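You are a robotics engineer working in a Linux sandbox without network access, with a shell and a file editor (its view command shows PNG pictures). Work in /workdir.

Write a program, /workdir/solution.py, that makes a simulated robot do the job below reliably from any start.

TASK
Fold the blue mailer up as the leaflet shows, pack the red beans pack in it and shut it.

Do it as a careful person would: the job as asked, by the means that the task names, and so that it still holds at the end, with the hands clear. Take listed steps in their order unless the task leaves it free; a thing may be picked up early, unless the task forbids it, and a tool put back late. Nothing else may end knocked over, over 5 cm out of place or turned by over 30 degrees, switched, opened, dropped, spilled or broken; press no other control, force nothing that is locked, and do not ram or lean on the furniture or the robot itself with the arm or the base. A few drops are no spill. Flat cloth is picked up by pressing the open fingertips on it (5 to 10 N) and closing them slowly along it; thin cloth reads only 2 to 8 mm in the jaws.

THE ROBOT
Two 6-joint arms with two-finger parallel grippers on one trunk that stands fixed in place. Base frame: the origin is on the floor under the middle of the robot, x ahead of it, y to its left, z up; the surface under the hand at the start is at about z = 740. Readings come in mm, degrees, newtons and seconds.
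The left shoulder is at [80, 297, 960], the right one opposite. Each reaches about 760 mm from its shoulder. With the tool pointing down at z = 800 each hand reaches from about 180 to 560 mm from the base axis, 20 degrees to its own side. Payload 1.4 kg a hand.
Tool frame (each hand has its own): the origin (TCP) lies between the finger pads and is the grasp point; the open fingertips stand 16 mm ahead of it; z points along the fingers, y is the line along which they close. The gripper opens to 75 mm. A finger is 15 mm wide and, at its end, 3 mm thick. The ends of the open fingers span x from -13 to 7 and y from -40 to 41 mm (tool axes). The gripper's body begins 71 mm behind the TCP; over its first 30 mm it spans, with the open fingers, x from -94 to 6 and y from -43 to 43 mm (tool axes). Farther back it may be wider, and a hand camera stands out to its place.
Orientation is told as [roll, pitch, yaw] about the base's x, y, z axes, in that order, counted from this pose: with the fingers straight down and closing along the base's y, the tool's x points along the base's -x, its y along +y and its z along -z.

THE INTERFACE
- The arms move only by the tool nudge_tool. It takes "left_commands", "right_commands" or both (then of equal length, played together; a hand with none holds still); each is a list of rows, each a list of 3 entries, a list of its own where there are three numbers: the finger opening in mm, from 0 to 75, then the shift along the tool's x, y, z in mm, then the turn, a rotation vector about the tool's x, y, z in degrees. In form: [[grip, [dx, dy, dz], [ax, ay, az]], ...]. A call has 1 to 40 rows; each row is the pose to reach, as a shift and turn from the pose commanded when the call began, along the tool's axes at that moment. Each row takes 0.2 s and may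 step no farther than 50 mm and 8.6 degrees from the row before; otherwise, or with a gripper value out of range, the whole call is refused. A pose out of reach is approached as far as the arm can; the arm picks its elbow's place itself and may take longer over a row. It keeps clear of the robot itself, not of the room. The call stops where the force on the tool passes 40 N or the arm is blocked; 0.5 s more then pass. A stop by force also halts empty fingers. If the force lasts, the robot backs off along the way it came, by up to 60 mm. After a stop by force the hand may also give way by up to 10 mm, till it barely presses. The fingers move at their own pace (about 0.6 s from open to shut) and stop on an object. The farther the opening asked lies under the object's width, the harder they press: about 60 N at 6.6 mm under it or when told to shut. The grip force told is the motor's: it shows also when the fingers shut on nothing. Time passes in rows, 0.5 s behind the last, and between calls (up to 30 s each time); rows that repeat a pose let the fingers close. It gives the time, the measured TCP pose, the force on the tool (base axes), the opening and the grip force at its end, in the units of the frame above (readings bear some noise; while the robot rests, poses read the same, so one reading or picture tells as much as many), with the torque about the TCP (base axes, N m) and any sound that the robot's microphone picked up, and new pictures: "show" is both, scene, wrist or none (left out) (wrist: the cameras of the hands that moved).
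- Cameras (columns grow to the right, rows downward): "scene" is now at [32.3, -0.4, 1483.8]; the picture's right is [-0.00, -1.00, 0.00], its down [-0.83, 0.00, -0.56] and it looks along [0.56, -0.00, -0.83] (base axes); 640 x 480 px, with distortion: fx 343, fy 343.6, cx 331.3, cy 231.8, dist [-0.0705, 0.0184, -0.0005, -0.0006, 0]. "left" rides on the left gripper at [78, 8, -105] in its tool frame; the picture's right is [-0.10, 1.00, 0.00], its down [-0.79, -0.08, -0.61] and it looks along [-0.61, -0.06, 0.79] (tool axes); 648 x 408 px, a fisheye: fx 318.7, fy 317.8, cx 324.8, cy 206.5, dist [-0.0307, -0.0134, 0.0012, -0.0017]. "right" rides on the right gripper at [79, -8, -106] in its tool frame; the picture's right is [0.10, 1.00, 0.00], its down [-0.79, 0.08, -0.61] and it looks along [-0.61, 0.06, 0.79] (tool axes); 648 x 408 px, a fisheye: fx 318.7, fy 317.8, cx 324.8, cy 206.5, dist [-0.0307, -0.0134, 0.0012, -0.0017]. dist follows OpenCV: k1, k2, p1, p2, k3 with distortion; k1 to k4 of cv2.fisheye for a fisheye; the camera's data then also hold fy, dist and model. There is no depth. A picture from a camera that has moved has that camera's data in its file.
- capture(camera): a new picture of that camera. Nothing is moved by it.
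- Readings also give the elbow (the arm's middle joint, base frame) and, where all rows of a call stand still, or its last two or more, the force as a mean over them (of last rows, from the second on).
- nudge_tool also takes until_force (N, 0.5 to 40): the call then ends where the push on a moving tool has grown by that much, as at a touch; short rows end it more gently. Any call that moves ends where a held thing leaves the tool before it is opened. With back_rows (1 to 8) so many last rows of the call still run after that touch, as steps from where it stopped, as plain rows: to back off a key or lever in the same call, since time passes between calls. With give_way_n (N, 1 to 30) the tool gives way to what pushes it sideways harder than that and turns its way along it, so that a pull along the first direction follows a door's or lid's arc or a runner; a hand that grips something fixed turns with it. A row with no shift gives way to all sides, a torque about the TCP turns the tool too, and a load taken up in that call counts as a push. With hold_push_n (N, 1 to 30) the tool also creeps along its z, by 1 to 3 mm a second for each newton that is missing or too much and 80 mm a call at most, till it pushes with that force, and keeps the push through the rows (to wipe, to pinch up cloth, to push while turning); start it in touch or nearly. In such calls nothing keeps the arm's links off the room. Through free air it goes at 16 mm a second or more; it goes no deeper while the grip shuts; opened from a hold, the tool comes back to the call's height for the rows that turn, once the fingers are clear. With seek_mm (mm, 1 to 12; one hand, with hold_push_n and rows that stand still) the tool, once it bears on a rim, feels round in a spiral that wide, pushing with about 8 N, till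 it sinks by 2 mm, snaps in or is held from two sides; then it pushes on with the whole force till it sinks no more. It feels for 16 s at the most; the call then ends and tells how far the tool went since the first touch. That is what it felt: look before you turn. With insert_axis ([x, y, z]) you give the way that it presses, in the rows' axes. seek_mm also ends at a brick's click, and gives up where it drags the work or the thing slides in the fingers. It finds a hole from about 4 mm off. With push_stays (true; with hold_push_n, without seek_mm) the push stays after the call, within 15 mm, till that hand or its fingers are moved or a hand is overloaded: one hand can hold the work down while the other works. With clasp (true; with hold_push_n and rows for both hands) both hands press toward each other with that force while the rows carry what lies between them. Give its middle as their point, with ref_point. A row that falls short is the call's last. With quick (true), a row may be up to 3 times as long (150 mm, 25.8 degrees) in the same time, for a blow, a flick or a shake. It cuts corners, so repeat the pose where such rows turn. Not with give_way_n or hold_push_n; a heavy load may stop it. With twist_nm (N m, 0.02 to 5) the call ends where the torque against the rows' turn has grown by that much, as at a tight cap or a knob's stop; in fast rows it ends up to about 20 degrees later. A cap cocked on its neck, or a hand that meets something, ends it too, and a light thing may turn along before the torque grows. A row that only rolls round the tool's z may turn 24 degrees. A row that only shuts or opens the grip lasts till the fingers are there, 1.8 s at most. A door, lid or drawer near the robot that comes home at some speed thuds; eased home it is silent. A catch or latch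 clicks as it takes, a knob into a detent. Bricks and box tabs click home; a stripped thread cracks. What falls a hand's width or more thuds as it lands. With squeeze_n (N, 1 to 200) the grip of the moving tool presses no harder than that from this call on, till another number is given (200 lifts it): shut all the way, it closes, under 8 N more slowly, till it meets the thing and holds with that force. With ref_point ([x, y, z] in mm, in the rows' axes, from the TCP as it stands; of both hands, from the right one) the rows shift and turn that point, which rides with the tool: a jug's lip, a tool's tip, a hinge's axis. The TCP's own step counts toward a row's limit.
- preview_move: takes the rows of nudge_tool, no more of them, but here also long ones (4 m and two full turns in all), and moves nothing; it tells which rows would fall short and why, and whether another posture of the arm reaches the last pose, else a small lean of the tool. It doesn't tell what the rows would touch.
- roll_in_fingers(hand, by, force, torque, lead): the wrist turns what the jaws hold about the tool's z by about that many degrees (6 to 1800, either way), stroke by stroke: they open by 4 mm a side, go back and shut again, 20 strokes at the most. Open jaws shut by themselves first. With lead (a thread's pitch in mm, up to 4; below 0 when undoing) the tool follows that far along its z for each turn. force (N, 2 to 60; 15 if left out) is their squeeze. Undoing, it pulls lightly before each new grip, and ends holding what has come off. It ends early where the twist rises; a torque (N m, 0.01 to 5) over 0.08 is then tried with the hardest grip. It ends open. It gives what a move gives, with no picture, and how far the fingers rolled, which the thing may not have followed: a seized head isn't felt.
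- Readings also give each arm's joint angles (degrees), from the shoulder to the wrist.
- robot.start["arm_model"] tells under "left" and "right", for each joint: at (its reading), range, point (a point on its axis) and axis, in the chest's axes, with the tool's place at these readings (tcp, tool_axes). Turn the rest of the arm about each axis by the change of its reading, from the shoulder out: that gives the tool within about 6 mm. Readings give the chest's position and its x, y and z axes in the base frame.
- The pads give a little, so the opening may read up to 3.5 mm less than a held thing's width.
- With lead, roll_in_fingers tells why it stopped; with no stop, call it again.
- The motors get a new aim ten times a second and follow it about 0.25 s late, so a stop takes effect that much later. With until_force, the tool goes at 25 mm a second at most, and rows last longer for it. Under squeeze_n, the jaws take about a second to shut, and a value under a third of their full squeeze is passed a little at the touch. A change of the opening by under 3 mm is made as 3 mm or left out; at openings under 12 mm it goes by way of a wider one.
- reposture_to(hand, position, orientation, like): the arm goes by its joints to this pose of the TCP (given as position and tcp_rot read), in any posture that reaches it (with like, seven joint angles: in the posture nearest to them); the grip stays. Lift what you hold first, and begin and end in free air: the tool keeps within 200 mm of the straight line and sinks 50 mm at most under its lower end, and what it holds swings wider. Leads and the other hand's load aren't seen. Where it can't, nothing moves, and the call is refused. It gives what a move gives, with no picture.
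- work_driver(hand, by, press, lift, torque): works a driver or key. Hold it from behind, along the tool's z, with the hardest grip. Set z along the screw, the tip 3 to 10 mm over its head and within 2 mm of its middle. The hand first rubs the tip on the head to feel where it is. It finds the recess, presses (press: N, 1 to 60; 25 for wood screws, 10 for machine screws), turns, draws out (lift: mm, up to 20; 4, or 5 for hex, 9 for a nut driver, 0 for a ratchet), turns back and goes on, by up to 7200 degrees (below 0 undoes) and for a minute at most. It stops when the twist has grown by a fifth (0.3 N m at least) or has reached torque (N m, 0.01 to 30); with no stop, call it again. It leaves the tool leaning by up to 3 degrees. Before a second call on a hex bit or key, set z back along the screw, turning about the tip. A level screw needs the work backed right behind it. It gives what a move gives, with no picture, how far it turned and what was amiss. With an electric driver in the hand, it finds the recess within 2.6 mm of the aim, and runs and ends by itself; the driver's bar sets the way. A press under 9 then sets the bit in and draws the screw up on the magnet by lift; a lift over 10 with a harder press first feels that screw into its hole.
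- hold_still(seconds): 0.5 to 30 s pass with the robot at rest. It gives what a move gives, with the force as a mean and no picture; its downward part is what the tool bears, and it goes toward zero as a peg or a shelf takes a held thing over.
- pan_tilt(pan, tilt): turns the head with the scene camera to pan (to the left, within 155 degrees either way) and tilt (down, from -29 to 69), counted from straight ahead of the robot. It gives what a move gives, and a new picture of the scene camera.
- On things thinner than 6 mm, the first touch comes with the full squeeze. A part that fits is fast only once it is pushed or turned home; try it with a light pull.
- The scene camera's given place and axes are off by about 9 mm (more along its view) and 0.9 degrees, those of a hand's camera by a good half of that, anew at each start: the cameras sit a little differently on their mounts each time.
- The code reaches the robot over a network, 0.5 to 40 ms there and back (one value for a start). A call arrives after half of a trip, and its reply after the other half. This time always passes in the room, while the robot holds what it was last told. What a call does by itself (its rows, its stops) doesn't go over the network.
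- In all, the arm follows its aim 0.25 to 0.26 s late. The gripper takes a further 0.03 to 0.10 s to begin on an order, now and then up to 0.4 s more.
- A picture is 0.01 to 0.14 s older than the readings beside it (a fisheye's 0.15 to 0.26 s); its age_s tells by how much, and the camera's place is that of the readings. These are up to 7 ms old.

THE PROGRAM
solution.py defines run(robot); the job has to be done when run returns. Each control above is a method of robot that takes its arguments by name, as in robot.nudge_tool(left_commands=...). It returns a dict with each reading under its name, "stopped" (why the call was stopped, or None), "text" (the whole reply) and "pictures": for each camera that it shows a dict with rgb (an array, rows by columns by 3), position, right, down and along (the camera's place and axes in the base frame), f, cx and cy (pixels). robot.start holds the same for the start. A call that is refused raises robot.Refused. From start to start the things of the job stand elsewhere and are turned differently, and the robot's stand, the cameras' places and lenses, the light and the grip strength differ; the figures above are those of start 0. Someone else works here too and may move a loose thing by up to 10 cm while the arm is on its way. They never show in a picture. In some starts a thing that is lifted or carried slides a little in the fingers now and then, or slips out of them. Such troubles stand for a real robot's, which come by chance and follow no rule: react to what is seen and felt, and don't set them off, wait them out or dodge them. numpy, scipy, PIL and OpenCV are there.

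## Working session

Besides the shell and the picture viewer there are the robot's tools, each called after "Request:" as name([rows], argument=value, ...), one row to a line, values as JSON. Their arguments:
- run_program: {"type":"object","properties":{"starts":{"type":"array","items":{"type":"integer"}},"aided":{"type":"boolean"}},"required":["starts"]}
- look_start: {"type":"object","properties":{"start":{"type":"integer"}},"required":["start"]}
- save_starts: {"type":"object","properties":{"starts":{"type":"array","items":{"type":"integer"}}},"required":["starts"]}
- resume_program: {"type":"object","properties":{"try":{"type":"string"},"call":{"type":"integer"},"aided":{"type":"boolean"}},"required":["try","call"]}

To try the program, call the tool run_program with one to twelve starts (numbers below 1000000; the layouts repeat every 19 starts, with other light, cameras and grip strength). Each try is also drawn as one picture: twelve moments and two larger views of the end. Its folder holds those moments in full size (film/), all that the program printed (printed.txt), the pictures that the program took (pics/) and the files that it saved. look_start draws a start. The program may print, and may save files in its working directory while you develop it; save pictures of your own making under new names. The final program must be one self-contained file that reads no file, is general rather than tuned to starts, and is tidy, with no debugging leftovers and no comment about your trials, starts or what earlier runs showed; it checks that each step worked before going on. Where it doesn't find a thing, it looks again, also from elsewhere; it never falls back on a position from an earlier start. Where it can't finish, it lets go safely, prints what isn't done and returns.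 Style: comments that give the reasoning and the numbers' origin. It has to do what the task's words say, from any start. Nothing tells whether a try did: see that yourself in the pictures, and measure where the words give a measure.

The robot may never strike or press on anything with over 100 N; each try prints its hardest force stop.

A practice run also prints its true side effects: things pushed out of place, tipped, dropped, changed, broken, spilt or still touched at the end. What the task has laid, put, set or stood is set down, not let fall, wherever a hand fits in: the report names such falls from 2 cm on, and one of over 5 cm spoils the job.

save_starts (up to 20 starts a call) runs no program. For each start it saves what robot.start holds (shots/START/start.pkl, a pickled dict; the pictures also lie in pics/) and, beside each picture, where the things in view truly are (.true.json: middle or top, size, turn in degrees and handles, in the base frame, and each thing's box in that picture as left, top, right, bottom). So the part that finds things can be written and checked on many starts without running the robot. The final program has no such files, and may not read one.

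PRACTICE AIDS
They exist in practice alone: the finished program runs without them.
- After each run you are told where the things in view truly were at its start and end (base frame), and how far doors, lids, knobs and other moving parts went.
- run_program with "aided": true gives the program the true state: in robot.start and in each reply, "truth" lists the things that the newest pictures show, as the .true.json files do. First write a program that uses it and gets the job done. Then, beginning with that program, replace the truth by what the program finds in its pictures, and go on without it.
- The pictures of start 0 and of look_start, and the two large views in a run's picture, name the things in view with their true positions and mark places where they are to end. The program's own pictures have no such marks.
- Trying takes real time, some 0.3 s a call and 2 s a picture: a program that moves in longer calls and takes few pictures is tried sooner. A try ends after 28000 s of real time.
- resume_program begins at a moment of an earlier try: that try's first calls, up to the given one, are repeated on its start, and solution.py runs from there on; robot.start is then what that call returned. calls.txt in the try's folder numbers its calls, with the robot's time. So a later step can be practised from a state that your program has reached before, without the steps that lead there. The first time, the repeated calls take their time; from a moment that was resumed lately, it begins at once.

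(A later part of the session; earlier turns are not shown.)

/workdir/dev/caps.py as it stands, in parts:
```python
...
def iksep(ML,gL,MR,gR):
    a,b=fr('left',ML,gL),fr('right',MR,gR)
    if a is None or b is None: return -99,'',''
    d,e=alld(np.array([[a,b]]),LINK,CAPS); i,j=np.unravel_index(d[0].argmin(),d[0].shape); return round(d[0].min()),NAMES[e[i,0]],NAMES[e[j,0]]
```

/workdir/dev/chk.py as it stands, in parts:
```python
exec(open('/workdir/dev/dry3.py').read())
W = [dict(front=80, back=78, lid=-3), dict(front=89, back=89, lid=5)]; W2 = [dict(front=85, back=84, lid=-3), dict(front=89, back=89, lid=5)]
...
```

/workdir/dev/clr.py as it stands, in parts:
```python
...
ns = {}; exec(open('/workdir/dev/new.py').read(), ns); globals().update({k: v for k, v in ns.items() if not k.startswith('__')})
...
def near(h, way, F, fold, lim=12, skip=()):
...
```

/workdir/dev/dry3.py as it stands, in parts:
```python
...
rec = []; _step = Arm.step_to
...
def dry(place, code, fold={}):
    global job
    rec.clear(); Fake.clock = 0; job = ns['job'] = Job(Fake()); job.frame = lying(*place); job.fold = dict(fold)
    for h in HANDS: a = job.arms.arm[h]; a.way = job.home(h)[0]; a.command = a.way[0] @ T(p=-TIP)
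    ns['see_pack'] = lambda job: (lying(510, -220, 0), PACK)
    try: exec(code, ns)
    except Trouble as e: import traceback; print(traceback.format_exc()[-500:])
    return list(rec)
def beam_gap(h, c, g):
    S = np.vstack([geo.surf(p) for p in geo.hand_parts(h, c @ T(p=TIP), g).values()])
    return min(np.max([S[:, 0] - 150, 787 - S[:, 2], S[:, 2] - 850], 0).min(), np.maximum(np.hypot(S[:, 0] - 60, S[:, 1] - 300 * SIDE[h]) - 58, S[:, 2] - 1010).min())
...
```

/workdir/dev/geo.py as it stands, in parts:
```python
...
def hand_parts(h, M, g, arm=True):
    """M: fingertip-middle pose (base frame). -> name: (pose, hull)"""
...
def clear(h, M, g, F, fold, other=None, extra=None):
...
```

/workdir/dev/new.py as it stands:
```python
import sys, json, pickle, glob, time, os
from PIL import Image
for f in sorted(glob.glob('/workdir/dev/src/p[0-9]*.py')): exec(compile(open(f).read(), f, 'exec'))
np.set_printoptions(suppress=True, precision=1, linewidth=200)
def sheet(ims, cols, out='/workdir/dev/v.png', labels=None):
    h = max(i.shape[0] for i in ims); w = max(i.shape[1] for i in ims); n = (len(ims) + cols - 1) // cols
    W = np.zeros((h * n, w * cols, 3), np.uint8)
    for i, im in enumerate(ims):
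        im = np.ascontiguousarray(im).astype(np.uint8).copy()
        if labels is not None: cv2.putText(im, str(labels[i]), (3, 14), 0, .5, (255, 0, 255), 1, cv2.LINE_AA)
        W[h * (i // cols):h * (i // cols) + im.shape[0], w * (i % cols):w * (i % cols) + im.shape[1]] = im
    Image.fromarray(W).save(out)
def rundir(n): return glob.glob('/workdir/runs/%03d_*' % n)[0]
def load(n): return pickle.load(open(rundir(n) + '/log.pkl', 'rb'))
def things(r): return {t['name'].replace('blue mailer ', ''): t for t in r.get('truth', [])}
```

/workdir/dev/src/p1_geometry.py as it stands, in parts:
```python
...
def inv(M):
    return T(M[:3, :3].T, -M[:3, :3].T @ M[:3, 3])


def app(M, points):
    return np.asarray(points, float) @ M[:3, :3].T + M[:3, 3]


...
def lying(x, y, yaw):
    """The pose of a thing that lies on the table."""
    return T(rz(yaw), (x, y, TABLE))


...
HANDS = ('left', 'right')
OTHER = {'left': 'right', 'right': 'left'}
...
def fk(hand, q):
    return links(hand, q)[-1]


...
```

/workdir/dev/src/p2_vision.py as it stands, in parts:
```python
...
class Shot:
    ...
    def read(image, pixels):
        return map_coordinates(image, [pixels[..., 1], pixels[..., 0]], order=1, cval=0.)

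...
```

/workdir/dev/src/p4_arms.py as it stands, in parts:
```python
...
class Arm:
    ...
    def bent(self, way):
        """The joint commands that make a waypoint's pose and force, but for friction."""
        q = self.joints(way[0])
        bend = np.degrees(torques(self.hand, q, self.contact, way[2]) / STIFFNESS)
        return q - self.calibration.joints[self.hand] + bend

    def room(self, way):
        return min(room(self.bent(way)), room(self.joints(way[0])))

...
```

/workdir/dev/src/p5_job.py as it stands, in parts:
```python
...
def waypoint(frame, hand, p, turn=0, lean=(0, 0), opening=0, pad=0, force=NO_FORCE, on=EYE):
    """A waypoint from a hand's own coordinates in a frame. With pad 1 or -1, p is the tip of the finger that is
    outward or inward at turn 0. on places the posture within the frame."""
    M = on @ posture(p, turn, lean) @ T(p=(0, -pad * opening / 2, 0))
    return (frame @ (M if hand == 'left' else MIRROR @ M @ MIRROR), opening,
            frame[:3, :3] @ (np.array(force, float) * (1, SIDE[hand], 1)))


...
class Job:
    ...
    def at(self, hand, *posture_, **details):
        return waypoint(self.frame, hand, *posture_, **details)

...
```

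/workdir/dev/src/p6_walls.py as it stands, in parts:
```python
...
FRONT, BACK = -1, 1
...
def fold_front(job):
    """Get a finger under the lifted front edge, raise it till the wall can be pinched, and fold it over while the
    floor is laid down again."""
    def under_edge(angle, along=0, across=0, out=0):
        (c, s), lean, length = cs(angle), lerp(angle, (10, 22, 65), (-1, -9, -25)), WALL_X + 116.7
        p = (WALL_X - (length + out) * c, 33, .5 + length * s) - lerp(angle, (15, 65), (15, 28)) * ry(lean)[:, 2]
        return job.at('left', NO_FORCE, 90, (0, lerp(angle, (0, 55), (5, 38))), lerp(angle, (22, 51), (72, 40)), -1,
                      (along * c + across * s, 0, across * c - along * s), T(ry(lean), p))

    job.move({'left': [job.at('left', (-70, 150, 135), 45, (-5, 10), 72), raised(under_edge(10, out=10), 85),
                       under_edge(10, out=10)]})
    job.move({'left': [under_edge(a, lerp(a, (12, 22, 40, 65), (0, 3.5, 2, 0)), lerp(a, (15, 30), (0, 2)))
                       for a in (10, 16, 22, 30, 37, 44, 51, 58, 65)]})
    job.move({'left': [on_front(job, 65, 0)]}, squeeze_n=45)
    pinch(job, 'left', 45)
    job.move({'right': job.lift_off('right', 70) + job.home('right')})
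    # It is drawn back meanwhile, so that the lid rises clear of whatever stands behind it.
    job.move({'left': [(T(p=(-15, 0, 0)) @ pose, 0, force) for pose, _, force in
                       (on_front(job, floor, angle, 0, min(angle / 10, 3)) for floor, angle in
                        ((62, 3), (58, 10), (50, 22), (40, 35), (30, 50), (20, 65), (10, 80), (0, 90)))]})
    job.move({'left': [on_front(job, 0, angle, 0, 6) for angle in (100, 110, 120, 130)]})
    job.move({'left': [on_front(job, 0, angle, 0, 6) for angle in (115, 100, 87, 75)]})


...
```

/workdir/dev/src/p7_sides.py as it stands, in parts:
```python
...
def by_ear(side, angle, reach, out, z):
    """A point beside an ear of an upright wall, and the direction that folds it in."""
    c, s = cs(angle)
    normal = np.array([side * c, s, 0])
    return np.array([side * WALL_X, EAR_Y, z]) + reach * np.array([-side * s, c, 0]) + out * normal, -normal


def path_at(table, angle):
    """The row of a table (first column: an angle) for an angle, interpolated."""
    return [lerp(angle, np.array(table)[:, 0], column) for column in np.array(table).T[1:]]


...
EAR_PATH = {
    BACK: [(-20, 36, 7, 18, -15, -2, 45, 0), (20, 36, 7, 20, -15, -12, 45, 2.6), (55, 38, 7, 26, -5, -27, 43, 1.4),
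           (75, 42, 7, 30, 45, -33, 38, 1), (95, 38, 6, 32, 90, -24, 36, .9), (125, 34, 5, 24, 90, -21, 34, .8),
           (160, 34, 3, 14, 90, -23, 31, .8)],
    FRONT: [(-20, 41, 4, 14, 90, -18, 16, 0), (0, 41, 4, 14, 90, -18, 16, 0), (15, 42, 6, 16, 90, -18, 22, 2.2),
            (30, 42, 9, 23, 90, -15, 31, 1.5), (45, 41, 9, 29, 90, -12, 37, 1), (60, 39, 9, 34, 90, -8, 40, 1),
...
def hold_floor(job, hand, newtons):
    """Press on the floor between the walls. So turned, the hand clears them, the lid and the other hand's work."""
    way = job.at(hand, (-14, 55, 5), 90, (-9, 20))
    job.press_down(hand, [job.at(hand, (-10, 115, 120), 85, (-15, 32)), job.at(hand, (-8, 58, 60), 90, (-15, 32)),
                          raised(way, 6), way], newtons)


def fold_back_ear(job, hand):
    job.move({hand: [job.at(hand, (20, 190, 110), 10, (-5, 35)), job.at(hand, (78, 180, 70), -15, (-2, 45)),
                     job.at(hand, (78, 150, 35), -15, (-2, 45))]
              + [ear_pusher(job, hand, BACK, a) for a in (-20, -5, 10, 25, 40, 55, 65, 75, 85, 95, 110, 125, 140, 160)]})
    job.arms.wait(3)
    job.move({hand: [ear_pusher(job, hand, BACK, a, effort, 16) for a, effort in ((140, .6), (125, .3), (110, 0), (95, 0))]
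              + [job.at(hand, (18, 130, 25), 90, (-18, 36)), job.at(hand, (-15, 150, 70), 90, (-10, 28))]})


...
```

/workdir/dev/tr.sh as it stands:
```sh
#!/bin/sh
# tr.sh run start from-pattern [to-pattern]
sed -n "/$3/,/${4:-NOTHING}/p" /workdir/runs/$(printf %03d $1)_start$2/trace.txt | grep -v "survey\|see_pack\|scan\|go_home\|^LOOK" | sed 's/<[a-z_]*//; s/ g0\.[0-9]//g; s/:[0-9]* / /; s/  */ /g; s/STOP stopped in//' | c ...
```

```bash
cd /workdir/dev && W=190 ./tr.sh 79 7 "== curls left" | tail -22; echo; W=190 ./tr.sh 79 3 "== walls" | tail -50
```

```text
== curls left
40 113 curl l(-5 210 34) e(-2 0 -2) F(-0 -0 1) g57.8 r(-5 94 -2) e(-5 9 -7) F(-2 1 26) | M(336 63 741)1 t0 
41 116 curl l(-2 199 5) e(1 -2 -1) F(1 7 5) g55.5 | 
42 119 curl l(-2 190 21) e(1 -2 -3) F(-3 7 8) g55.5 | li=29 lt=10 
43 121 curl l(-5 209 81) e(-1 0 -0) F(-2 -0 -2) g54.9 | li=11 lt=1 
== walls
45 132 tilt_floor l(1 219 32) e(1 -1 -3) F(-0 0 1) g39.8 r(68 31 -1) e(-4 6 -6) F(-0 0 25) | M(336 63 742)1 t0 
46 135 tilt_floor l(2 167 40) e(2 3 0) F(1 -0 0) g24.2 | li=68 lo=3 lt=10 
47 137 jaws l(1 166 40) e(1 2 0) F(3 -1 1) g2.2 | M(336 63 741)1 t0 li=76 lt=12 
48 140 tilt_floor l(35 167 67) e(4 3 3) F(-5 2 1) g2.2 | M(345 63 772)1 t34 back=34 li=72 lo=9 lt=10 ro=5 
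49 141 tilt_floor l(15 166 55) e(2 2 0) F(5 1 -1) g2.2 | M(338 63 757)1 t17 back=17 li=76 lo=5 ro=3 
50 143 jaws l(15 167 55) e(2 3 0) F(0 -0 -0) g50.2 | M(337 63 754)1 t13 back=13 li=57 lt=4 
51 144 tilt_floor l(15 167 102) e(1 3 2) F(0 -0 -2) g50.2 | M(337 63 752)1 t12 back=12 li=41 lo=2 lt=1 
52 148 fold_front l(-89 38 14) e(-1 5 -2) F(-1 1 3) g72.2 | M(336 63 747)1 t6 back=6 ro=2 
53 151 fold_front l(1 32 133) e(-10 -1 -6) F(-6 1 1) g40.6 | M(362 65 787)0 t56 back=56 front=11 lo=4 ro=5 
54 152 fold_front l(-22 36 119) e(-16 3 -11) F(2 -2 -1) g6.6 | M(360 65 785)0 t54 back=54 front=9 
55 153 jaws l(-18 35 122) e(-12 2 -8) F(0 -0 -3) g2.2 | M(361 65 786)0 t54 front=13 
56 157 fold_front r(-24 188 154) e(1 -2 -1) F(3 -2 0) g75.0 | M(368 63 792)0 t56 back=50 front=9 lo=1 lid=5 ro=1 
57 160 fold_front l(-63 33 36) e(6 -1 1) F(-1 -0 0) g2.2 | M(330 63 742)1 t0 back=23 front=87 lid=0  row 8 (left hand): the force on the tool passed its limit at 40 N (the readings
TROUBLE stopped in row 8 (left hand) the force on the tool passed its limit at 40 N (the readings are from after the stop); the commanded pose is now the measured one
58 160 capt | 

59 166 tilt_floor l(17 167 56) e(4 3 2) F(5 0 2) g2.3 | M(341 61 757)0 t17 back=17 li=81 lo=1 ro=3 
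60 168 jaws l(17 168 56) e(3 4 2) F(-2 -0 1) g49.8 | M(340 61 754)0 t13 back=13 li=59 lo=4 lt=4 
61 169 tilt_floor l(14 165 99) e(1 1 -0) F(-2 2 -2) g49.8 | M(340 61 752)0 t11 back=12 li=44 lo=2 lt=1 
62 173 fold_front l(-88 35 15) e(-1 2 -1) F(-0 0 4) g72.3 | M(339 61 747)0 t5 back=6 ro=1 
63 175 fold_front l(10 30 138) e(-2 -3 -1) F(-3 -1 1) g40.3 | M(369 61 789)-1 t61 back=60 front=6 lbe=-2 lo=4 
64 176 fold_front l(-13 33 123) e(-7 -0 -7) F(2 0 1) g17.2 | M(365 61 787)-1 t57 back=56 front=4 
65 178 jaws l(-11 33 125) e(-5 0 -6) F(2 -2 0) g2.0 | M(367 61 788)-1 t58 back=58 front=8 
66 181 fold_front r(-24 189 155) e(1 -1 -0) F(2 -3 0) g74.9 | M(371 59 792)-2 t57 back=53 lo=1 lid=4 
67 184 fold_front l(-66 32 34) e(3 -1 -1) F(2 -0 4) g2.3 | M(329 61 742)-1 t0 back=24 front=89 lbe=0 lid=0 
68 186 fold_front l(-40 35 25) e(-8 2 -3) F(-5 -1 8) g2.0 | M(332 61 741)-1 t0 front=131 
69 188 fold_front l(-67 34 34) e(-4 1 -0) F(0 -1 7) g2.0 | M(334 63 742)0 t0 front=76 
70 192 under_lid r(232 55 53) e(-4 0 -7) F(1 -0 -3) | 
71 193 under_lid l(-67 34 35) e(-4 1 0) F(-1 -1 4) g2.0 | M(335 63 742)0 t0 
72 195 jaws l(-66 34 35) e(-4 1 0) F(0 1 -1) g36.0 | front=66 
73 197 under_lid l(-31 130 100) e(-1 0 -0) F(-3 -1 -0) g10.2 | M(335 63 742)0 t1 
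74 200 look l(-25 192 155) e(0 2 -0) F(3 0 1) g74.9 | 
75 204 hold_flap l(12 155 -0) e(-3 3 -5) F(-2 -2 24) | M(335 63 742)0 t0 
76 209 overbend_back r(-16 49 54) e(1 -6 7) F(0 1 8) | M(335 63 741)0 t0 back=140 lbe=-6 lid=16 rbe=-5 
77 210 settle r(-19 50 51) e(-2 -5 4) F(2 0 8) | back=142 lbe=-10 rbe=-10 
78 211 settle r(-20 50 48) e(-4 -5 2) F(2 -2 7) | back=144 lbe=-15 rbe=-15 
79 222 overbend_back hold | back=147 front=64 lbe=-26 rbe=-26 
80 228 overbend_back r(-19 215 169) e(1 -0 -1) F(4 -1 1) | M(335 63 742)0 t0 back=88 lbe=-11 lid=6 
81 230 overbend_front r(-92 48 35) e(-1 3 -2) F(-1 2 1) | rbe=-11 
82 233 overbend_front r(-22 51 30) e(-9 6 0) F(-8 3 9) | M(336 63 741)0 t0 front=138 lfe=-3 rfe=-2 
83 234 settle r(-21 51 30) e(-8 6 -1) F(-7 4 10) | front=140 lfe=-6 rfe=-6 
84 234 settle r(-20 51 29) e(-7 6 -1) F(-6 3 10) | M(337 63 741)0 t0 front=141 lfe=-9 rfe=-9 
85 235 settle r(-20 51 28) e(-7 6 -2) F(-7 1 10) | lfe=-11 rfe=-12 
86 236 settle r(-20 51 28) e(-7 6 -2) F(-7 1 10) | front=142 
87 248 overbend_front hold | M(337 63 741)1 t0 lfe=-15 rfe=-16 
88 251 overbend_front r(-69 130 130) e(1 0 -0) F(2 -2 1) | M(337 63 742)1 t0 front=86 lfe=-2 rfe=-4 
== moved
90 258 shift l(-58 21 36) e(-2 1 1) F(0 0 2) g36.0 | 
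91 261 jaws l(-58 21 34) e(-2 1 -1) F(-1 0 1) g2.3 | M(336 63 741)1 t0 front=87 
92 262 follow l(-61 20 34) e(-5 0 -2) F(-4 1 2) g2.3 | M(374 53 741)-1 t0 
93 263 follow l(-57 20 34) e(-5 0 -2) F(-2 1 1) g2.3 | M(378 53 742)-1 t0 back=86 
94 264 follow l(-56 20 35) e(-5 1 -2) F(-3 0 1) g2.3 | M(379 53 742)-1 t0 
95 265 shift l(-58 21 34) e(-2 1 -1) F(3 -1 -2) g2.3 | M(379 55 742)-1 t0 
96 266 jaws l(-58 21 34) e(-2 1 -1) F(2 -2 -1) g36.3 | M(379 55 741)-1 t0 front=86 
97 267 shift l(-58 19 101) e(1 -1 -0) F(-1 -0 -2) g36.3 | 
== ears left
99 273 press_down r(-20 60 2) e(-6 5 -3) F(-3 3 20) | 
100 282 fold_back_ear l(22 99 38) e(-17 35 24) F(-0 2 -1) | M(383 52 741)-3 t0 back=91 lbe=25 lw=102 
101 283 fold_back_ear l(46 63 17) e(7 -1 3) F(-3 2 1) | back=70 lw=64 lid=5 
102 287 fold_back_ear hold | lw=62 
103 289 fold_back_ear l(-15 150 70) e(0 -0 0) F(-0 -0 -3) | 
104 293 fold_front_ear l(-38 71 14) e(1 2 -0) F(2 2 2) | M(384 52 741)-3 t0 front=80 lfe=158 
105 298 fold_front_ear hold | lfe=160 
106 300 fold_front_ear l(-21 139 89) e(-1 -1 -1) F(-1 0 -2) | lfe=92 
TROUBLE check ears left
108 304 capt | 
```

```bash
cd /workdir/dev && cat dry3.py clr.py
```

```text
# dry run with card clearance.  import: exec(open('dry3.py').read()); rec = dry((x,y,yaw), code, fold)
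exec(open('/workdir/dev/clr.py').read())
from caps import iksep, fr as capfr, alld, LINK, CAPS
class Fake:
    clock = 0; Refused = KeyError
    start = pickle.load(open('/workdir/shots/18/start.pkl', 'rb'))
def _call(self, name, **kw):
    Fake.clock += .5 + kw.get('seconds', 0) + .2 * len(kw.get('left_commands', kw.get('right_commands', []))); self.clicks += 1
    self.reading = {**self.reading, 'text': '', 'stopped': None, 'pictures': {}}; return self.reading
Arms.call = _call; Arms.lag = lambda s, h: np.zeros(3); Arms.opening = lambda s, h: 2.3 if s.way(h)[1] == 0 else s.way(h)[1]; Arms.tips = lambda s, h: s.way(h)[0]
rec = []; _step = Arm.step_to
def _rstep(self, way):
    c = _step(self, way); self.now = (c, way[1]); f = sys._getframe(1)
    while f.f_code.co_name in ('move', '<listcomp>', '<dictcomp>', 'jaws', 'pinch', 'settle'): f = f.f_back
    o = job.arms.arm[OTHER[self.hand]]; rec.append(('%s:%d' % (f.f_code.co_name, f.f_lineno), self.hand, way, c, getattr(o, 'now', (o.command, 75)), self.room(way), job.frame)); return c
Arm.step_to = _rstep
def dry(place, code, fold={}):
    global job
    rec.clear(); Fake.clock = 0; job = ns['job'] = Job(Fake()); job.frame = lying(*place); job.fold = dict(fold)
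    for h in HANDS: a = job.arms.arm[h]; a.way = job.home(h)[0]; a.command = a.way[0] @ T(p=-TIP)
    ns['see_pack'] = lambda job: (lying(510, -220, 0), PACK)
    try: exec(code, ns)
    except Trouble as e: import traceback; print(traceback.format_exc()[-500:])
    return list(rec)
def beam_gap(h, c, g):
    S = np.vstack([geo.surf(p) for p in geo.hand_parts(h, c @ T(p=TIP), g).values()])
    return min(np.max([S[:, 0] - 150, 787 - S[:, 2], S[:, 2] - 850], 0).min(), np.maximum(np.hypot(S[:, 0] - 60, S[:, 1] - 300 * SIDE[h]) - 58, S[:, 2] - 1010).min())
def both(**kw): return {h + ' ' + k.replace('_', ' '): v for h in HANDS for k, v in kw.items()}
def one(h, **kw): return {h + ' ' + k.replace('_', ' '): v for k, v in kw.items()}
def report(rec, folds, ignore=(), lim=8, everything=False):
    groups = {}
    for r in rec: groups.setdefault((r[0], r[1]), []).append(r)
    for (name, h), rs in groups.items():
        sep = [iksep(r[3], r[2][1], *r[4])[0] if h == 'left' else iksep(*r[4], r[3], r[2][1])[0] for r in rs]
        beam = [beam_gap(h, r[3], r[2][1]) for r in rs]; J = [r[5] for r in rs]
        tab = [min(app(p[0], p[1][2])[:, 2].min() for k, p in geo.hand_parts(h, r[2][0], r[2][1]).items() if k[:3] != 'tip') - 740 for r in rs]
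        worst = {}
        for i, r in enumerate(rs):
            for fold in folds:
                for d, k, n in near(h, r[2], r[6], fold, lim):
                    k = k.rstrip('+-')
                    if not any(k in parts.split() and any(p in n for p in panels.split(',')) for parts, panels in ignore) and d < worst.get((k, n), (99,))[0]: worst[k, n] = (d, i)
        bad = ' '.join('%s%.0f@%d' % (t, min(a), np.argmin(a)) for t, a, l in (('J', J, 5), ('other', sep, 22), ('beam', beam, 22), ('table', tab, 5)) if min(a) < l or everything)
        bad += ''.join(' %s/%s %d@%d' % (*k, *v) for k, v in sorted(worst.items(), key=lambda x: x[1])[:6])
        if bad: print(name, h[0], 'n%d' % len(rs), bad)
# clearance of hand parts to the card, using the tidy source
import geo, numpy as np
ns = {}; exec(open('/workdir/dev/new.py').read(), ns); globals().update({k: v for k, v in ns.items() if not k.startswith('__')})
NAMES = list(PANELS)
PP = {k: geo.panel_points(v[3]) for k, v in PANELS.items()}
def near(h, way, F, fold, lim=12, skip=()):
    parts = geo.hand_parts(h, way[0], way[1]); fr = panel_frames(fold); out = []
    for k, p in parts.items():
        if k.rstrip('+-') in skip: continue
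        V = app(p[0], p[1][2]); c = V.mean(0); r = np.linalg.norm(V - c, axis=1).max()
        for n, P in PP.items():
            P = app(F @ fr[n], P); P = P[np.linalg.norm(P - c, axis=1) < r + 25]
            if len(P):
                d = geo.dist(p, P) - MID
                if d < lim: out.append((round(d), k, n))
    return sorted(out)
```

```bash
cd /workdir/dev && for s in 9 14; do W=170 ./tr.sh 79 $s "== moved" "== roll left"; done; grep -h LOOK ../runs/079_start3/trace.txt | tail -3
```

```text
== moved
82 237 shift l(-56 20 35) e(-0 0 -1) F(0 1 3) g35.6 | 
83 240 jaws l(-57 21 33) e(-1 1 -3) F(-0 -0 2) g2.5 | M(327 55 741)1 t0 
84 242 follow l(-62 21 32) e(-6 1 -3) F(-4 1 1) g2.5 | M(369 53 742)-1 t0 back=84 front=88 
85 243 follow l(-57 21 34) e(-6 1 -4) F(-2 -0 1) g2.5 | M(373 53 742)-1 t1 
86 244 follow l(-55 20 35) e(-5 1 -3) F(-2 0 1) g2.5 | M(375 53 743)-1 t1 
87 244 shift l(-59 21 32) e(-3 1 -3) F(3 -0 -0) g2.5 | M(373 55 742)0 t0 
88 246 jaws l(-62 23 30) e(-6 3 -5) F(0 -1 -1) g36.4 | M(373 55 741)0 t0 front=86 
89 246 shift l(-58 18 101) e(2 -2 -1) F(2 -1 -2) g36.4 | 
== ears left
91 253 press_down r(-18 60 3) e(-4 5 -2) F(-0 0 21) | 
92 261 fold_back_ear l(17 101 32) e(-23 37 18) F(1 1 -4) | M(373 54 741)-1 t0 lbe=87 
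93 263 fold_back_ear l(39 65 14) e(-1 1 0) F(-3 2 2) | back=79 lbe=150 
94 266 fold_back_ear hold | 
95 268 fold_back_ear l(-14 149 69) e(1 -1 -1) F(-1 -0 -2) | lbe=85 
96 273 fold_front_ear l(-40 70 12) e(-2 2 -2) F(-1 2 3) | front=81 lfe=158 
97 277 fold_front_ear hold | 
98 279 fold_front_ear l(-18 138 91) e(2 -2 1) F(-2 0 -2) | lfe=91 
== ears right
100 287 press_down l(-22 58 3) e(-8 3 -2) F(-2 0 22) | 
101 296 fold_back_ear r(17 99 35) e(-23 35 21) F(-1 1 -1) | M(374 55 741)0 t0 back=84 rbe=90 
102 298 fold_back_ear r(40 65 15) e(0 1 1) F(-4 5 3) | back=79 rbe=154 
103 301 fold_back_ear hold | 
104 303 fold_back_ear r(-13 149 72) e(2 -1 2) F(-0 0 -2) | rbe=88 
105 308 fold_front_ear r(-39 68 14) e(-1 -0 0) F(1 2 1) | rfe=155 
106 312 fold_front_ear hold | 
107 314 fold_front_ear r(-21 139 90) e(-1 -1 0) F(-2 2 -2) | front=79 rfe=90 
== roll left
== moved
78 234 shift l(-58 21 36) e(-2 1 0) F(-0 -0 2) g35.6 | 
79 237 jaws l(-59 21 34) e(-3 1 -2) F(-0 -1 -0) g2.3 | M(335 62 742)6 t0 back=84 front=87 
80 238 follow l(-60 20 33) e(-5 0 -3) F(-2 0 2) g2.3 | M(372 58 742)0 t0 
81 239 follow l(-57 21 33) e(-5 1 -4) F(-4 1 1) g2.3 | M(375 59 742)0 t0 
82 240 follow l(-56 20 35) e(-5 1 -4) F(-2 -0 0) g2.3 | M(376 58 742)0 t1 
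83 241 shift l(-58 20 33) e(-2 -0 -2) F(2 0 4) g2.3 | M(375 59 742)0 t0 
84 242 jaws l(-58 20 33) e(-2 -0 -2) F(1 0 0) g36.3 | M(375 59 741)0 t0 front=85 
85 243 shift l(-59 23 100) e(-0 3 -1) F(3 -1 -2) g36.3 | 
== ears left
87 250 press_down r(-20 62 2) e(-6 7 -3) F(-3 2 21) | 
88 258 fold_back_ear l(18 99 32) e(-22 35 18) F(-0 2 -3) | M(376 58 741)-1 t0 back=82 lbe=90 
89 260 fold_back_ear l(41 63 13) e(1 -1 -1) F(-3 2 1) | back=78 lbe=154 
90 264 fold_back_ear hold | 
91 266 fold_back_ear l(-16 149 70) e(-1 -1 0) F(-1 1 -3) | lbe=88 
92 270 fold_front_ear l(-39 69 12) e(-1 1 -2) F(-1 2 2) | front=81 lfe=158 
93 274 fold_front_ear hold | 
94 276 fold_front_ear l(-20 140 90) e(-0 0 0) F(-1 -1 -2) | front=80 lfe=91 
== ears right
96 284 press_down l(-24 57 2) e(-10 2 -3) F(-2 1 18) | 
97 293 fold_back_ear r(18 100 34) e(-22 36 20) F(-2 3 -3) | back=84 rbe=90 
98 295 fold_back_ear r(38 65 14) e(-1 1 -0) F(-3 3 2) | back=78 rbe=155 
99 298 fold_back_ear hold | 
100 300 fold_back_ear r(-14 151 74) e(1 1 4) F(2 -1 -3) | rbe=88 
101 304 fold_front_ear r(-39 69 14) e(-1 1 -0) F(-2 3 2) | M(377 59 741)0 t0 front=82 rfe=153 
102 309 fold_front_ear hold | 
103 311 fold_front_ear r(-19 140 90) e(1 -0 -0) F(0 -1 -2) | front=79 rfe=89 
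== roll left
LOOK [336.3  62.5   1. ]
LOOK [378.3  54.5  -1. ]
LOOK [383.3  51.5  -3. ]
```

```bash
cd /workdir/dev && cat > t1.py <<'EOF'
exec(open('/workdir/dev/dry3.py').read())
r = dry((379, 55, 0), 'hold_floor(job,"right", 18); rec.clear(); fold_back_ear(job,"left")' .replace('rec.clear()', 'pass'), dict(back=88, lid=0))
r = [x for x in r if x[1] == 'left']
for i, x in enumerate(r[:46]):
    p = (inv(x[6]) @ x[2][0])[:3, 3]
    out = []
    for fold in (dict(back=84, lid=0), dict(back=88, lid=6), dict(back=91, lid=7)):
        n = [a for a in near('left', x[2], x[6], fold, 25) if 'wing' in a[2] or 'lid' in a[2]]
        out.append(n[0] if n else '')
    print(i, p.round(), out)
EOF
python3 t1.py
```

```text
0 [-21. 190. 151.] ['', '', '']
1 [-17. 190. 147.] ['', '', '']
2 [-13. 190. 143.] ['', '', '']
3 [ -9. 190. 139.] ['', '', '']
4 [ -5. 190. 135.] ['', '', '']
5 [ -0. 190. 130.] ['', '', '']
6 [  4. 190. 126.] ['', '', '']
7 [  8. 190. 122.] ['', '', '']
8 [ 12. 190. 118.] ['', '', '']
9 [ 16. 190. 114.] ['', '', '']
10 [ 20. 190. 110.] ['', '', '']
11 [ 32. 188. 102.] ['', '', '']
12 [ 43. 186.  94.] ['', '', '']
13 [ 55. 184.  86.] ['', '', '']
14 [ 66. 182.  78.] ['', '', '']
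15 [ 78. 180.  70.] ['', '', '']
16 [ 78. 165.  52.] ['', '', '']
17 [ 78. 150.  35.] ['', '', '']
18 [ 73. 126.  18.] [(12, 'plate', 'left wing'), (22, 'base-', 'left wing'), '']
19 [ 64. 130.  19.] [(11, 'plate', 'left wing'), (10, 'plate', 'left wing'), (16, 'plate', 'left wing')]
20 [ 55. 131.  20.] [(14, 'plate', 'left wing'), (12, 'plate', 'left wing'), (11, 'plate', 'left wing')]
21 [ 45. 131.  21.] [(15, 'plate', 'left wing'), (13, 'plate', 'left wing'), (12, 'plate', 'left wing')]
22 [ 40. 129.  22.] [(15, 'plate', 'left wing'), (13, 'plate', 'left wing'), (11, 'plate', 'left wing')]
23 [ 36. 128.  23.] [(15, 'plate', 'left wing'), (12, 'plate', 'left wing'), (11, 'plate', 'left wing')]
24 [ 31. 125.  25.] [(14, 'plate', 'left wing'), (12, 'plate', 'left wing'), (10, 'plate', 'left wing')]
25 [ 27. 122.  26.] [(13, 'plate', 'left wing'), (10, 'plate', 'left wing'), (9, 'plate', 'left wing')]
26 [ 25. 121.  26.] [(9, 'plate', 'left wing'), (5, 'plate', 'left wing'), (5, 'plate', 'left wing')]
27 [ 24. 120.  27.] [(5, 'base-', 'left wing'), (2, 'plate', 'left wing'), (-1, 'plate', 'left wing')]
28 [ 22. 119.  28.] [(2, 'base-', 'left wing'), (-4, 'base-', 'left wing'), (-4, 'base-', 'left wing')]
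29 [ 21. 118.  28.] [(4, 'base-', 'left wing'), (-8, 'base-', 'left wing'), (-11, 'base-', 'left wing')]
30 [ 19. 117.  28.] [(5, 'base+', 'left wing'), (-4, 'base-', 'left wing'), (-9, 'base-', 'left wing')]
31 [ 18. 115.  29.] [(5, 'base+', 'left wing'), (-6, 'base+', 'left wing'), (-10, 'base+', 'left wing')]
32 [ 17. 114.  30.] [(8, 'base+', 'left wing'), (-4, 'base+', 'left wing'), (-9, 'base+', 'left wing')]
33 [ 15. 112.  30.] [(16, 'base+', 'left wing'), (3, 'base+', 'left wing'), (-3, 'base+', 'left wing')]
34 [ 15. 111.  30.] [(14, 'plate', 'left wing'), (4, 'plate', 'left wing'), (-1, 'base+', 'left wing')]
35 [ 15. 109.  30.] [(16, 'plate', 'left wing'), (4, 'plate', 'left wing'), (-1, 'plate', 'left wing')]
36 [ 15. 107.  31.] [(18, 'plate', 'left wing'), (6, 'plate', 'left wing'), (0, 'plate', 'left wing')]
37 [ 15. 105.  31.] [(23, 'plate', 'left wing'), (8, 'plate', 'left wing'), (2, 'plate', 'left wing')]
38 [ 15. 103.  31.] ['', (10, 'plate', 'left wing'), (4, 'plate', 'left wing')]
39 [ 15. 101.  32.] ['', (15, 'plate', 'lid'), (7, 'plate', 'lid')]
40 [15. 99. 32.] ['', (20, 'plate', 'left wing'), (12, 'plate', 'lid')]
41 [16. 97. 32.] ['', (20, 'plate', 'left wing'), (15, 'plate', 'left wing')]
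42 [18. 88. 28.] [(23, 'plate', 'left wing'), (16, 'plate', 'left wing'), (11, 'plate', 'left wing')]
43 [23. 79. 24.] [(17, 'plate', 'left wing'), (10, 'plate', 'left wing'), (6, 'plate', 'left wing')]
44 [29. 71. 20.] [(13, 'plate', 'left wing'), (7, 'plate', 'left wing'), (3, 'plate', 'left wing')]
45 [40. 64. 14.] [(6, 'plate', 'left wing'), (1, 'plate', 'left wing'), (-4, 'plate', 'left wing')]
```

View /workdir/runs/079_start3/film.png

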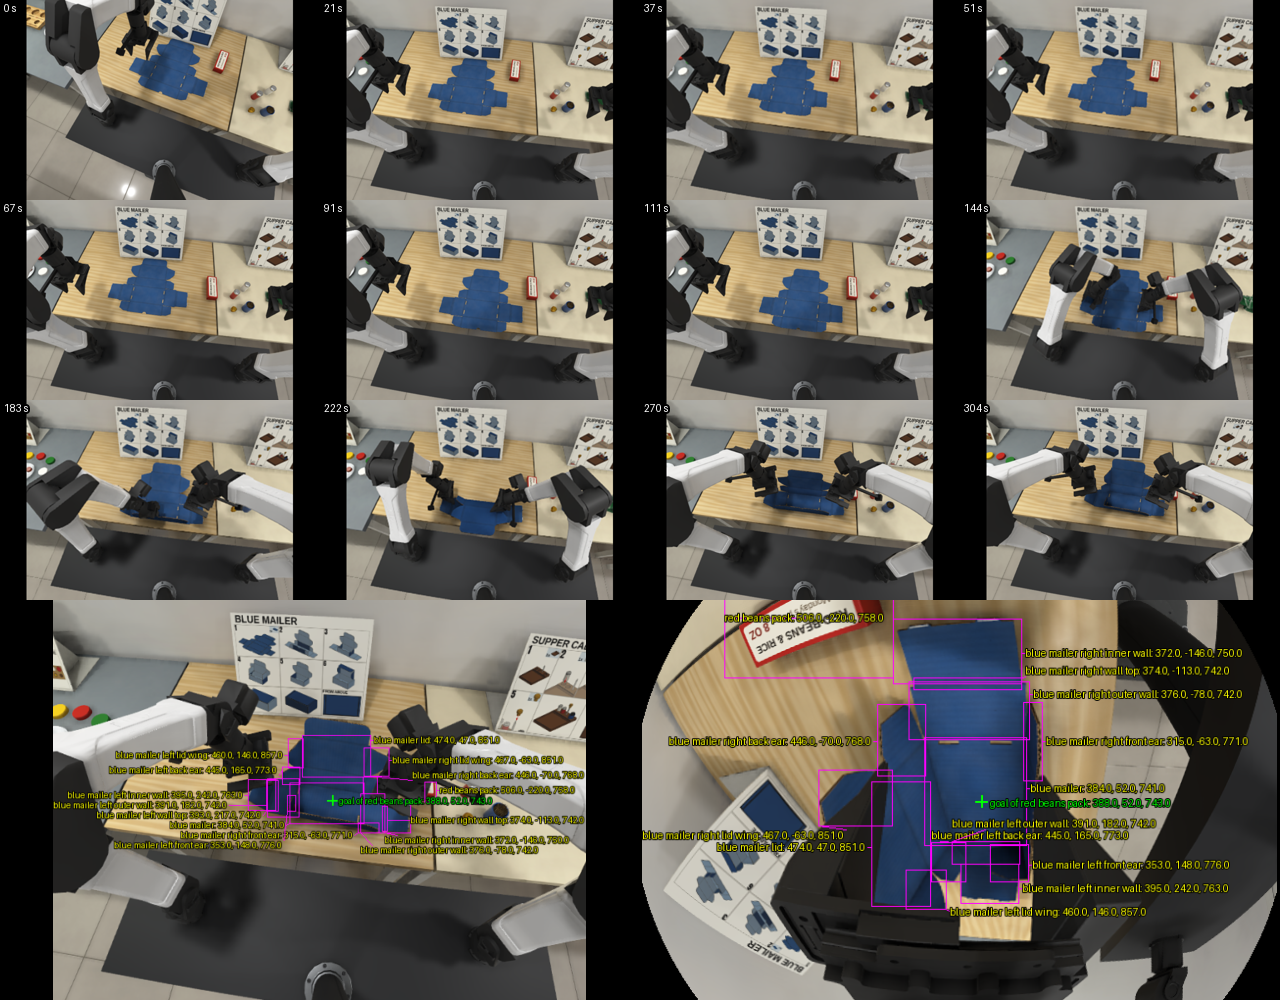

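```bash
cd /workdir/dev && cat > eopt.py <<'EOF'
exec(open('/workdir/dev/dry3.py').read())
import itertools
from multiprocessing import Pool
places = [(373, 55, 0), (384, 55, 0)]
dry(places[0], 'hold_floor(job,"right", 18)')
def holder(place, h):
    r = dry(place, 'hold_floor(job,"%s", 18)' % OTHER[h]); return r[-1][3], 0
HOLD = {(p, h): holder(p, h) for p in places for h in HANDS}
TAB = ns['EAR_PATH'][1]
def score(args):
    a, turn, lx, ly = args
    reach, out, z, *_, n = path_at(TAB, a); p, inward = by_ear(1, a, reach, out, z); worst = []
    for pl in places:
        for h in HANDS:
            way = waypoint(lying(*pl), h, p, turn, (lx, ly), force=n * inward); arm = job.arms.arm[h]
            J = arm.room(way)
            if J < 3: return -50, 'J'
            c = fk(h, arm.bent(way)); o = HOLD[pl, h]
            sep = (iksep(c, 0, *o) if h == 'left' else iksep(*o, c, 0))[0]
            worst += [(J * 2, 'J'), (sep - 12, 'sep'), (beam_gap(h, c, 0) - 12, 'beam')]
    way = waypoint(lying(*places[0]), 'left', p, turn, (lx, ly))
    for fold in (dict(back=82, lid=-3, front=89), dict(back=93, lid=7, front=84)):
        fold = {**fold, 'left inner': 45, 'left back ear': a}
        for d, k, n in near('left', way, lying(*places[0]), fold, 22):
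            if n == 'left back ear':
                if k[:3] not in ('tip', 'fin'): worst.append((d + 10, k + n))
            elif n in ('left outer', 'floor') and k[:3] in ('tip', 'fin'): continue
            else: worst.append((d + (8 if 'wing' not in n and 'lid' not in n else 0), k + n))
    return min(worst)
if __name__ == '__main__':
    with Pool(8) as P:
        for a in (-20, 0, 20, 40, 55, 65, 75, 85, 95, 110, 125, 140, 160):
            _, _, _, t0, x0, y0, _ = path_at(TAB, a)
            G = [(a, t, x0 + dx, y0 + dy) for t in sorted({t0, max(t0 - 25, -30), min(t0 + 25, 110), t0 + 12}) for dx in (-16, -8, -4, 0, 6) for dy in (-5, 0, 5, 10, 15)]
            S = P.map(score, G); o = sorted(zip(S, G), key=lambda x: -x[0][0])
            print(a, 'now', (round(t0), round(x0), round(y0)), '%.0f %s' % score((a, t0, x0, y0)), '|', '; '.join('%.0f %s (%.0f %.0f %.0f)' % (*s, *g[1:]) for s, g in o[:5]), flush=True)
EOF
nproc; time python3 eopt.py
```

```text
2
-20 now (-15, -2, 45) 6 plateleft wing | 28 fing+left top (10 4 60); 27 base+left inner (10 -2 60); 24 base+left inner (-3 4 60); 23 base+left inner (10 -6 60); 22 base+left inner (-3 -2 60)
0 now (-15, -7, 45) 8 plateleft inner | 17 base+left inner (10 -1 55); 16 base+left inner (10 -1 60); 14 plateleft wing (10 -1 50); 13 base+left inner (10 -7 50); 12 plateleft inner (-3 -1 50)
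20 now (-15, -12, 45) 7 plateleft inner | 12 plateleft inner (-30 -6 40); 10 plateleft inner (-3 -6 45); 9 plateleft inner (-15 -6 45); 8 plateleft wing (-30 -12 40); 8 plateleft inner (-30 -6 45)
40 now (-9, -21, 44) 5 plateleft inner | 9 plateleft inner (-30 -21 39); 8 plateleft inner (-30 -25 39); 8 plateleft wing (-9 -29 39); 8 plateleft inner (-9 -15 44); 7 plateleft inner (-30 -15 44)
55 now (-5, -27, 43) 8 plateleft wing | 10 plateleft inner (-30 -27 38); 10 plateleft inner (-5 -43 38); 9 plateleft inner (-30 -31 38); 8 plateleft wing (-30 -21 38); 8 plateleft inner (-5 -31 43)
65 now (20, -30, 40) -11 base-left wing | 12 fing-left wing (-5 -46 36); 12 plateleft inner (32 -46 46); 12 plateleft front ear (45 -46 50); 11 base+left wing (45 -46 46); 10 plateleft inner (45 -38 56)
75 now (45, -33, 38) -7 base+left wing | 16 plateleft front ear (70 -37 53); 14 plateleft front ear (57 -41 43); 14 plateleft front ear (57 -41 48); 14 plateleft front ear (70 -41 33); 14 plateleft wing (70 -37 43)
85 now (68, -28, 37) -1 plateleft wing | 18 plateleft wing (92 -28 32); 18 plateleft wing (92 -28 37); 18 plateleft front ear (92 -28 42); 17 plateleft front ear (92 -32 32); 17 plateleft front ear (92 -28 47)
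95 now (90, -24, 36) 12 plateleft wing | 16 plateleft wing (90 -28 31); 16 plateleft front ear (90 -28 36); 16 plateleft front ear (102 -28 36); 16 plateleft front ear (102 -24 51); 16 plateleft front ear (110 -24 51)
110 now (90, -22, 35) 9 plateleft wing | 13 plateleft front ear (90 -26 30); 12 plateleft front ear (90 -26 35); 12 plateleft front ear (102 -26 35); 12 plateleft wing (102 -22 50); 12 plateleft front ear (110 -22 50)
125 now (90, -21, 34) 3 plateleft wing | 9 plateleft front ear (90 -29 29); 9 camleft inner (102 -25 44); 8 plateleft front ear (90 -29 34); 8 plateleft wing (90 -25 34); 8 plateleft wing (90 -25 39)
140 now (90, -22, 33) 0 plateleft wing | 9 plateleft wing (90 -30 28); 7 camleft inner (90 -30 33); 7 platefront (102 -30 28); 6 platefront (102 -30 33); 6 plateleft wing (110 -26 43)
160 now (90, -23, 31) -6 plateleft wing | 4 plateleft wing (102 -31 26); 3 plateleft wing (90 -31 26); 3 plateleft wing (90 -31 31); 3 plateleft wing (102 -31 31); 3 platefront (110 -31 26)
real	0m13.882s
user	0m26.212s
sys	0m0.200s
```

```bash
cd /workdir/dev && python3 - <<'EOF'
s = open('src/p7_sides.py').read()
old = s[s.index("    BACK: [(-20, 36"):s.index("    FRONT: [(-20, 41")]
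new = '''    BACK: [(-20, 36, 7, 18, 5, 0, 53, 0), (0, 36, 7, 19, 5, -2, 51, 1.3), (20, 36, 7, 20, -3, -9, 46, 2.6),
           (40, 37, 7, 23, -10, -25, 42, 1.9), (55, 38, 7, 26, -5, -41, 41, 1.4), (65, 40, 7, 28, 35, -46, 46, 1.2),
           (75, 41, 7, 30, 65, -39, 46, 1), (85, 40, 7, 31, 88, -30, 38, 1), (95, 38, 6, 32, 90, -27, 36, .9),
           (125, 34, 5, 24, 90, -26, 34, .8), (160, 34, 3, 14, 90, -27, 30, .8)],
'''
s = s.replace(old, new)
s = s.replace('''job.at(hand, (20, 190, 110), 10, (-5, 35)), job.at(hand, (78, 180, 70), -15, (-2, 45)),
                     job.at(hand, (78, 150, 35), -15, (-2, 45))]''', '''job.at(hand, (20, 190, 110), 10, (-5, 35)), job.at(hand, (78, 180, 70), 5, (0, 53)),
                     job.at(hand, (78, 150, 35), 5, (0, 53))]''')
s = s.replace("(-20, -5, 10, 25, 40, 55, 65, 75, 85, 95, 110, 125, 140, 160)]", "(-20, 0, 10, 20, 40, 55, 65, 75, 85, 95, 110, 125, 140, 160)]")
open('src/p7_sides.py', 'w').write(s)
s = open('src/p6_walls.py').read()
s = s.replace("(30, 50), (20, 65), (10, 80), (0, 90)))]})", "(30, 50), (20, 65), (12, 77), (7, 83), (4, 86),\n                         (2, 88), (0, 90)))]})")
open('src/p6_walls.py', 'w').write(s)
EOF
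cat > t1.py <<'EOF'
exec(open('/workdir/dev/dry3.py').read())
r = dry((379, 55, 0), 'hold_floor(job,"right", 18); fold_back_ear(job,"left")', dict(back=88, lid=0))
r = [x for x in r if x[1] == 'left']
for i, x in list(enumerate(r))[16:]:
    p = (inv(x[6]) @ x[2][0])[:3, 3]
    out = []
    for fold in (dict(back=84, lid=0, front=89), dict(back=91, lid=7, front=84)):
        n = [a for a in near('left', x[2], x[6], {**fold, 'left inner': 42}, 12) if 'back ear' not in a[2] and a[1][:3] not in ('tip',)]
        out.append(n[:2])
    print(i, p.round(), out)
EOF
python3 t1.py; python3 chk.py earsL earsR
```

```text
16 [ 73. 126.  18.] [[], []]
17 [ 61. 131.  19.] [[(7, 'base+', 'left inner'), (7, 'plate', 'left inner')], [(7, 'base+', 'left inner'), (7, 'plate', 'left inner')]]
18 [ 55. 131.  20.] [[(0, 'plate', 'left inner'), (10, 'base+', 'left inner')], [(0, 'plate', 'left inner'), (10, 'base+', 'left inner')]]
19 [ 48. 131.  20.] [[(1, 'plate', 'left inner')], [(1, 'plate', 'left inner')]]
20 [ 44. 130.  21.] [[(-1, 'plate', 'left inner'), (12, 'plate', 'left wing')], [(-1, 'plate', 'left inner'), (10, 'plate', 'left wing')]]
21 [ 40. 129.  22.] [[(-1, 'plate', 'left inner')], [(-1, 'plate', 'left inner'), (10, 'plate', 'left wing')]]
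22 [ 36. 128.  23.] [[(1, 'plate', 'left inner')], [(1, 'plate', 'left inner'), (11, 'plate', 'left wing')]]
23 [ 33. 126.  24.] [[(1, 'plate', 'left inner')], [(1, 'plate', 'left inner'), (12, 'plate', 'left wing')]]
24 [ 30. 124.  25.] [[(1, 'plate', 'left inner')], [(1, 'plate', 'left inner')]]
25 [ 27. 122.  26.] [[(1, 'plate', 'left inner')], [(1, 'plate', 'left inner')]]
26 [ 26. 122.  26.] [[(1, 'plate', 'left inner')], [(1, 'plate', 'left inner')]]
27 [ 25. 121.  27.] [[(2, 'plate', 'left inner')], [(2, 'plate', 'left inner'), (10, 'base-', 'left wing')]]
28 [ 24. 120.  27.] [[(3, 'plate', 'left inner')], [(3, 'plate', 'left inner'), (8, 'base-', 'left wing')]]
29 [ 23. 119.  27.] [[(4, 'plate', 'left inner'), (12, 'plate', 'left front ear')], [(4, 'plate', 'left inner'), (12, 'base-', 'left wing')]]
30 [ 22. 119.  28.] [[(5, 'plate', 'left inner'), (9, 'plate', 'left front ear')], [(5, 'plate', 'left inner'), (9, 'plate', 'left front ear')]]
31 [ 21. 118.  28.] [[(7, 'plate', 'left front ear'), (7, 'plate', 'left inner')], [(6, 'plate', 'left front ear'), (7, 'plate', 'left inner')]]
32 [ 20. 117.  28.] [[(7, 'plate', 'left front ear'), (10, 'base-', 'left front ear')], [(6, 'plate', 'left front ear'), (11, 'base-', 'left front ear')]]
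33 [ 19. 116.  29.] [[(7, 'plate', 'left front ear'), (10, 'base-', 'left front ear')], [(6, 'plate', 'left front ear'), (11, 'base-', 'left front ear')]]
34 [ 18. 115.  29.] [[(7, 'plate', 'left front ear'), (9, 'base-', 'left front ear')], [(5, 'plate', 'left front ear')]]
35 [ 17. 113.  30.] [[(7, 'plate', 'left front ear'), (10, 'base-', 'left front ear')], [(5, 'plate', 'left front ear')]]
36 [ 16. 112.  30.] [[(7, 'plate', 'left front ear'), (11, 'base-', 'left front ear')], [(5, 'plate', 'left front ear')]]
37 [ 16. 110.  30.] [[(8, 'plate', 'left front ear'), (11, 'cam', 'left inner')], [(6, 'plate', 'left front ear'), (11, 'cam', 'left inner')]]
38 [ 16. 109.  30.] [[(9, 'plate', 'left front ear')], [(7, 'plate', 'left front ear')]]
39 [ 15. 107.  31.] [[(10, 'plate', 'left front ear')], [(8, 'plate', 'left front ear')]]
40 [ 15. 105.  31.] [[(11, 'plate', 'left front ear')], [(10, 'plate', 'left front ear')]]
41 [16. 97. 32.] [[(11, 'plate', 'left front ear')], [(9, 'plate', 'left front ear')]]
42 [18. 88. 28.] [[(4, 'plate', 'left front ear'), (12, 'cam', 'left inner')], [(7, 'plate', 'left front ear'), (12, 'cam', 'left inner')]]
43 [23. 79. 24.] [[(4, 'plate', 'left front ear'), (7, 'cam', 'left inner')], [(7, 'cam', 'left inner'), (9, 'plate', 'left front ear')]]
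44 [29. 71. 20.] [[(3, 'cam', 'left inner'), (6, 'plate', 'left front ear')], [(3, 'cam', 'left inner'), (8, 'plate', 'left wing')]]
45 [40. 64. 14.] [[(2, 'cam', 'left inner'), (10, 'plate', 'left wing')], [(1, 'plate', 'left wing'), (2, 'cam', 'left inner')]]
46 [29. 71. 16.] [[(0, 'cam', 'left inner'), (5, 'plate', 'left front ear')], [(0, 'cam', 'left inner'), (8, 'plate', 'left wing')]]
47 [23. 79. 16.] [[(1, 'plate', 'left front ear'), (2, 'cam', 'left inner')], [(2, 'cam', 'left inner'), (6, 'plate', 'left front ear')]]
48 [18. 88. 16.] [[(-3, 'plate', 'left front ear'), (4, 'cam', 'left inner')], [(2, 'plate', 'left front ear'), (4, 'cam', 'left inner')]]
49 [16. 97. 16.] [[(0, 'plate', 'left front ear'), (8, 'cam', 'left inner')], [(0, 'plate', 'left front ear'), (8, 'cam', 'left inner')]]
50 [ 17. 114.  20.] [[], []]
51 [ 18. 130.  25.] [[], [(8, 'plate', 'left wing'), (10, 'plate', 'lid')]]
52 [  2. 140.  48.] [[], []]
53 [-15. 150.  70.] [[], []]
-- earsL
press_down:48 r n15  plate/front 4@9
fold_back_ear:43 l n46 table-18@31 plate/left inner -1@20 cam/left inner 3@44 plate/left front ear 4@42
fold_back_ear:47 l n8  plate/left front ear -3@2 cam/left inner 1@0 plate/front 3@1
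fold_front_ear:52 l n19  base/front 1@18 fing/front 2@18
withdraw:52 r n15  plate/front 4@0
-- earsR
press_down:48 l n15  plate/front 4@9
fold_back_ear:43 r n46 table-18@31 plate/right front ear 4@42
fold_back_ear:47 r n8  plate/right front ear -3@2 plate/front 3@1
fold_front_ear:52 r n19  base/front 1@18 fing/front 2@18
withdraw:52 l n15  plate/front 4@0
```

```bash
cd /workdir/dev && python3 - <<'EOF'
s = open('eopt.py').read()
s = s.replace("    for fold in (dict(back=82", "    worst.append((min(app(q[0], q[1][2])[:, 2].min() for k, q in geo.hand_parts('left', way[0], 0).items() if k[:3] not in ('tip', 'fin')) - 742, 'table'))\n    for fold in (dict(back=82")
s = s[:s.index("if __name__")] + '''if __name__ == '__main__':
    with Pool(2) as P:
        for a, t in ((55, -5), (57, 5), (60, 15), (62, 25), (65, 35), (68, 45), (72, 55), (75, 65), (80, 77)):
            G = [(a, t, x, y) for x in range(-48, -19, 4) for y in range(26, 60, 4)]
            S = P.map(score, G); o = sorted(zip(S, G), key=lambda x: -x[0][0])
            print(a, t, '|', '; '.join('%.0f %s (%.0f %.0f)' % (*s, *g[2:]) for s, g in o[:5]), flush=True)
'''
open('eopt.py', 'w').write(s)
EOF
python3 eopt.py
```

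```text
55 -5 | 9 plateleft wing (-44 34); 9 plateleft inner (-44 38); 9 plateleft inner (-32 42); 8 plateleft wing (-40 38); 8 plateleft inner (-36 42)
57 5 | 8 table (-40 42); 7 plateleft inner (-28 46); 6 plateleft wing (-36 42); 5 fing-left wing (-40 38); 5 plateleft inner (-36 46)
60 15 | 5 plateleft inner (-28 50); 5 plateleft inner (-24 50); 4 base-left wing (-36 46); 4 plateleft inner (-32 50); 4 plateleft wing (-20 50)
62 25 | 4 base-left wing (-24 54); 3 plateleft wing (-20 54); 1 base+left wing (-48 30); 1 plateleft inner (-20 58); -1 table (-32 50)
65 35 | 4 base+left wing (-48 30); 3 base+left wing (-48 26); -0 table (-44 38); -1 table (-48 34); -1 base+left wing (-40 42)
68 45 | 8 plateleft front ear (-48 26); 4 base+left wing (-44 34); 4 table (-48 30); 3 base+left wing (-44 26); 3 base+left wing (-44 30)
72 55 | 12 plateleft front ear (-44 30); 11 plateleft front ear (-44 26); 9 plateleft front ear (-48 26); 8 base+left wing (-40 38); 7 table (-44 34)
75 65 | 12 plateleft front ear (-44 26); 12 plateleft front ear (-44 30); 12 plateleft wing (-40 34); 11 plateleft wing (-40 30); 10 table (-44 34)
80 77 | 15 plateleft front ear (-36 38); 14 platelid (-36 30); 14 platelid (-36 34); 13 plateleft front ear (-40 26); 13 plateleft front ear (-40 30)
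```

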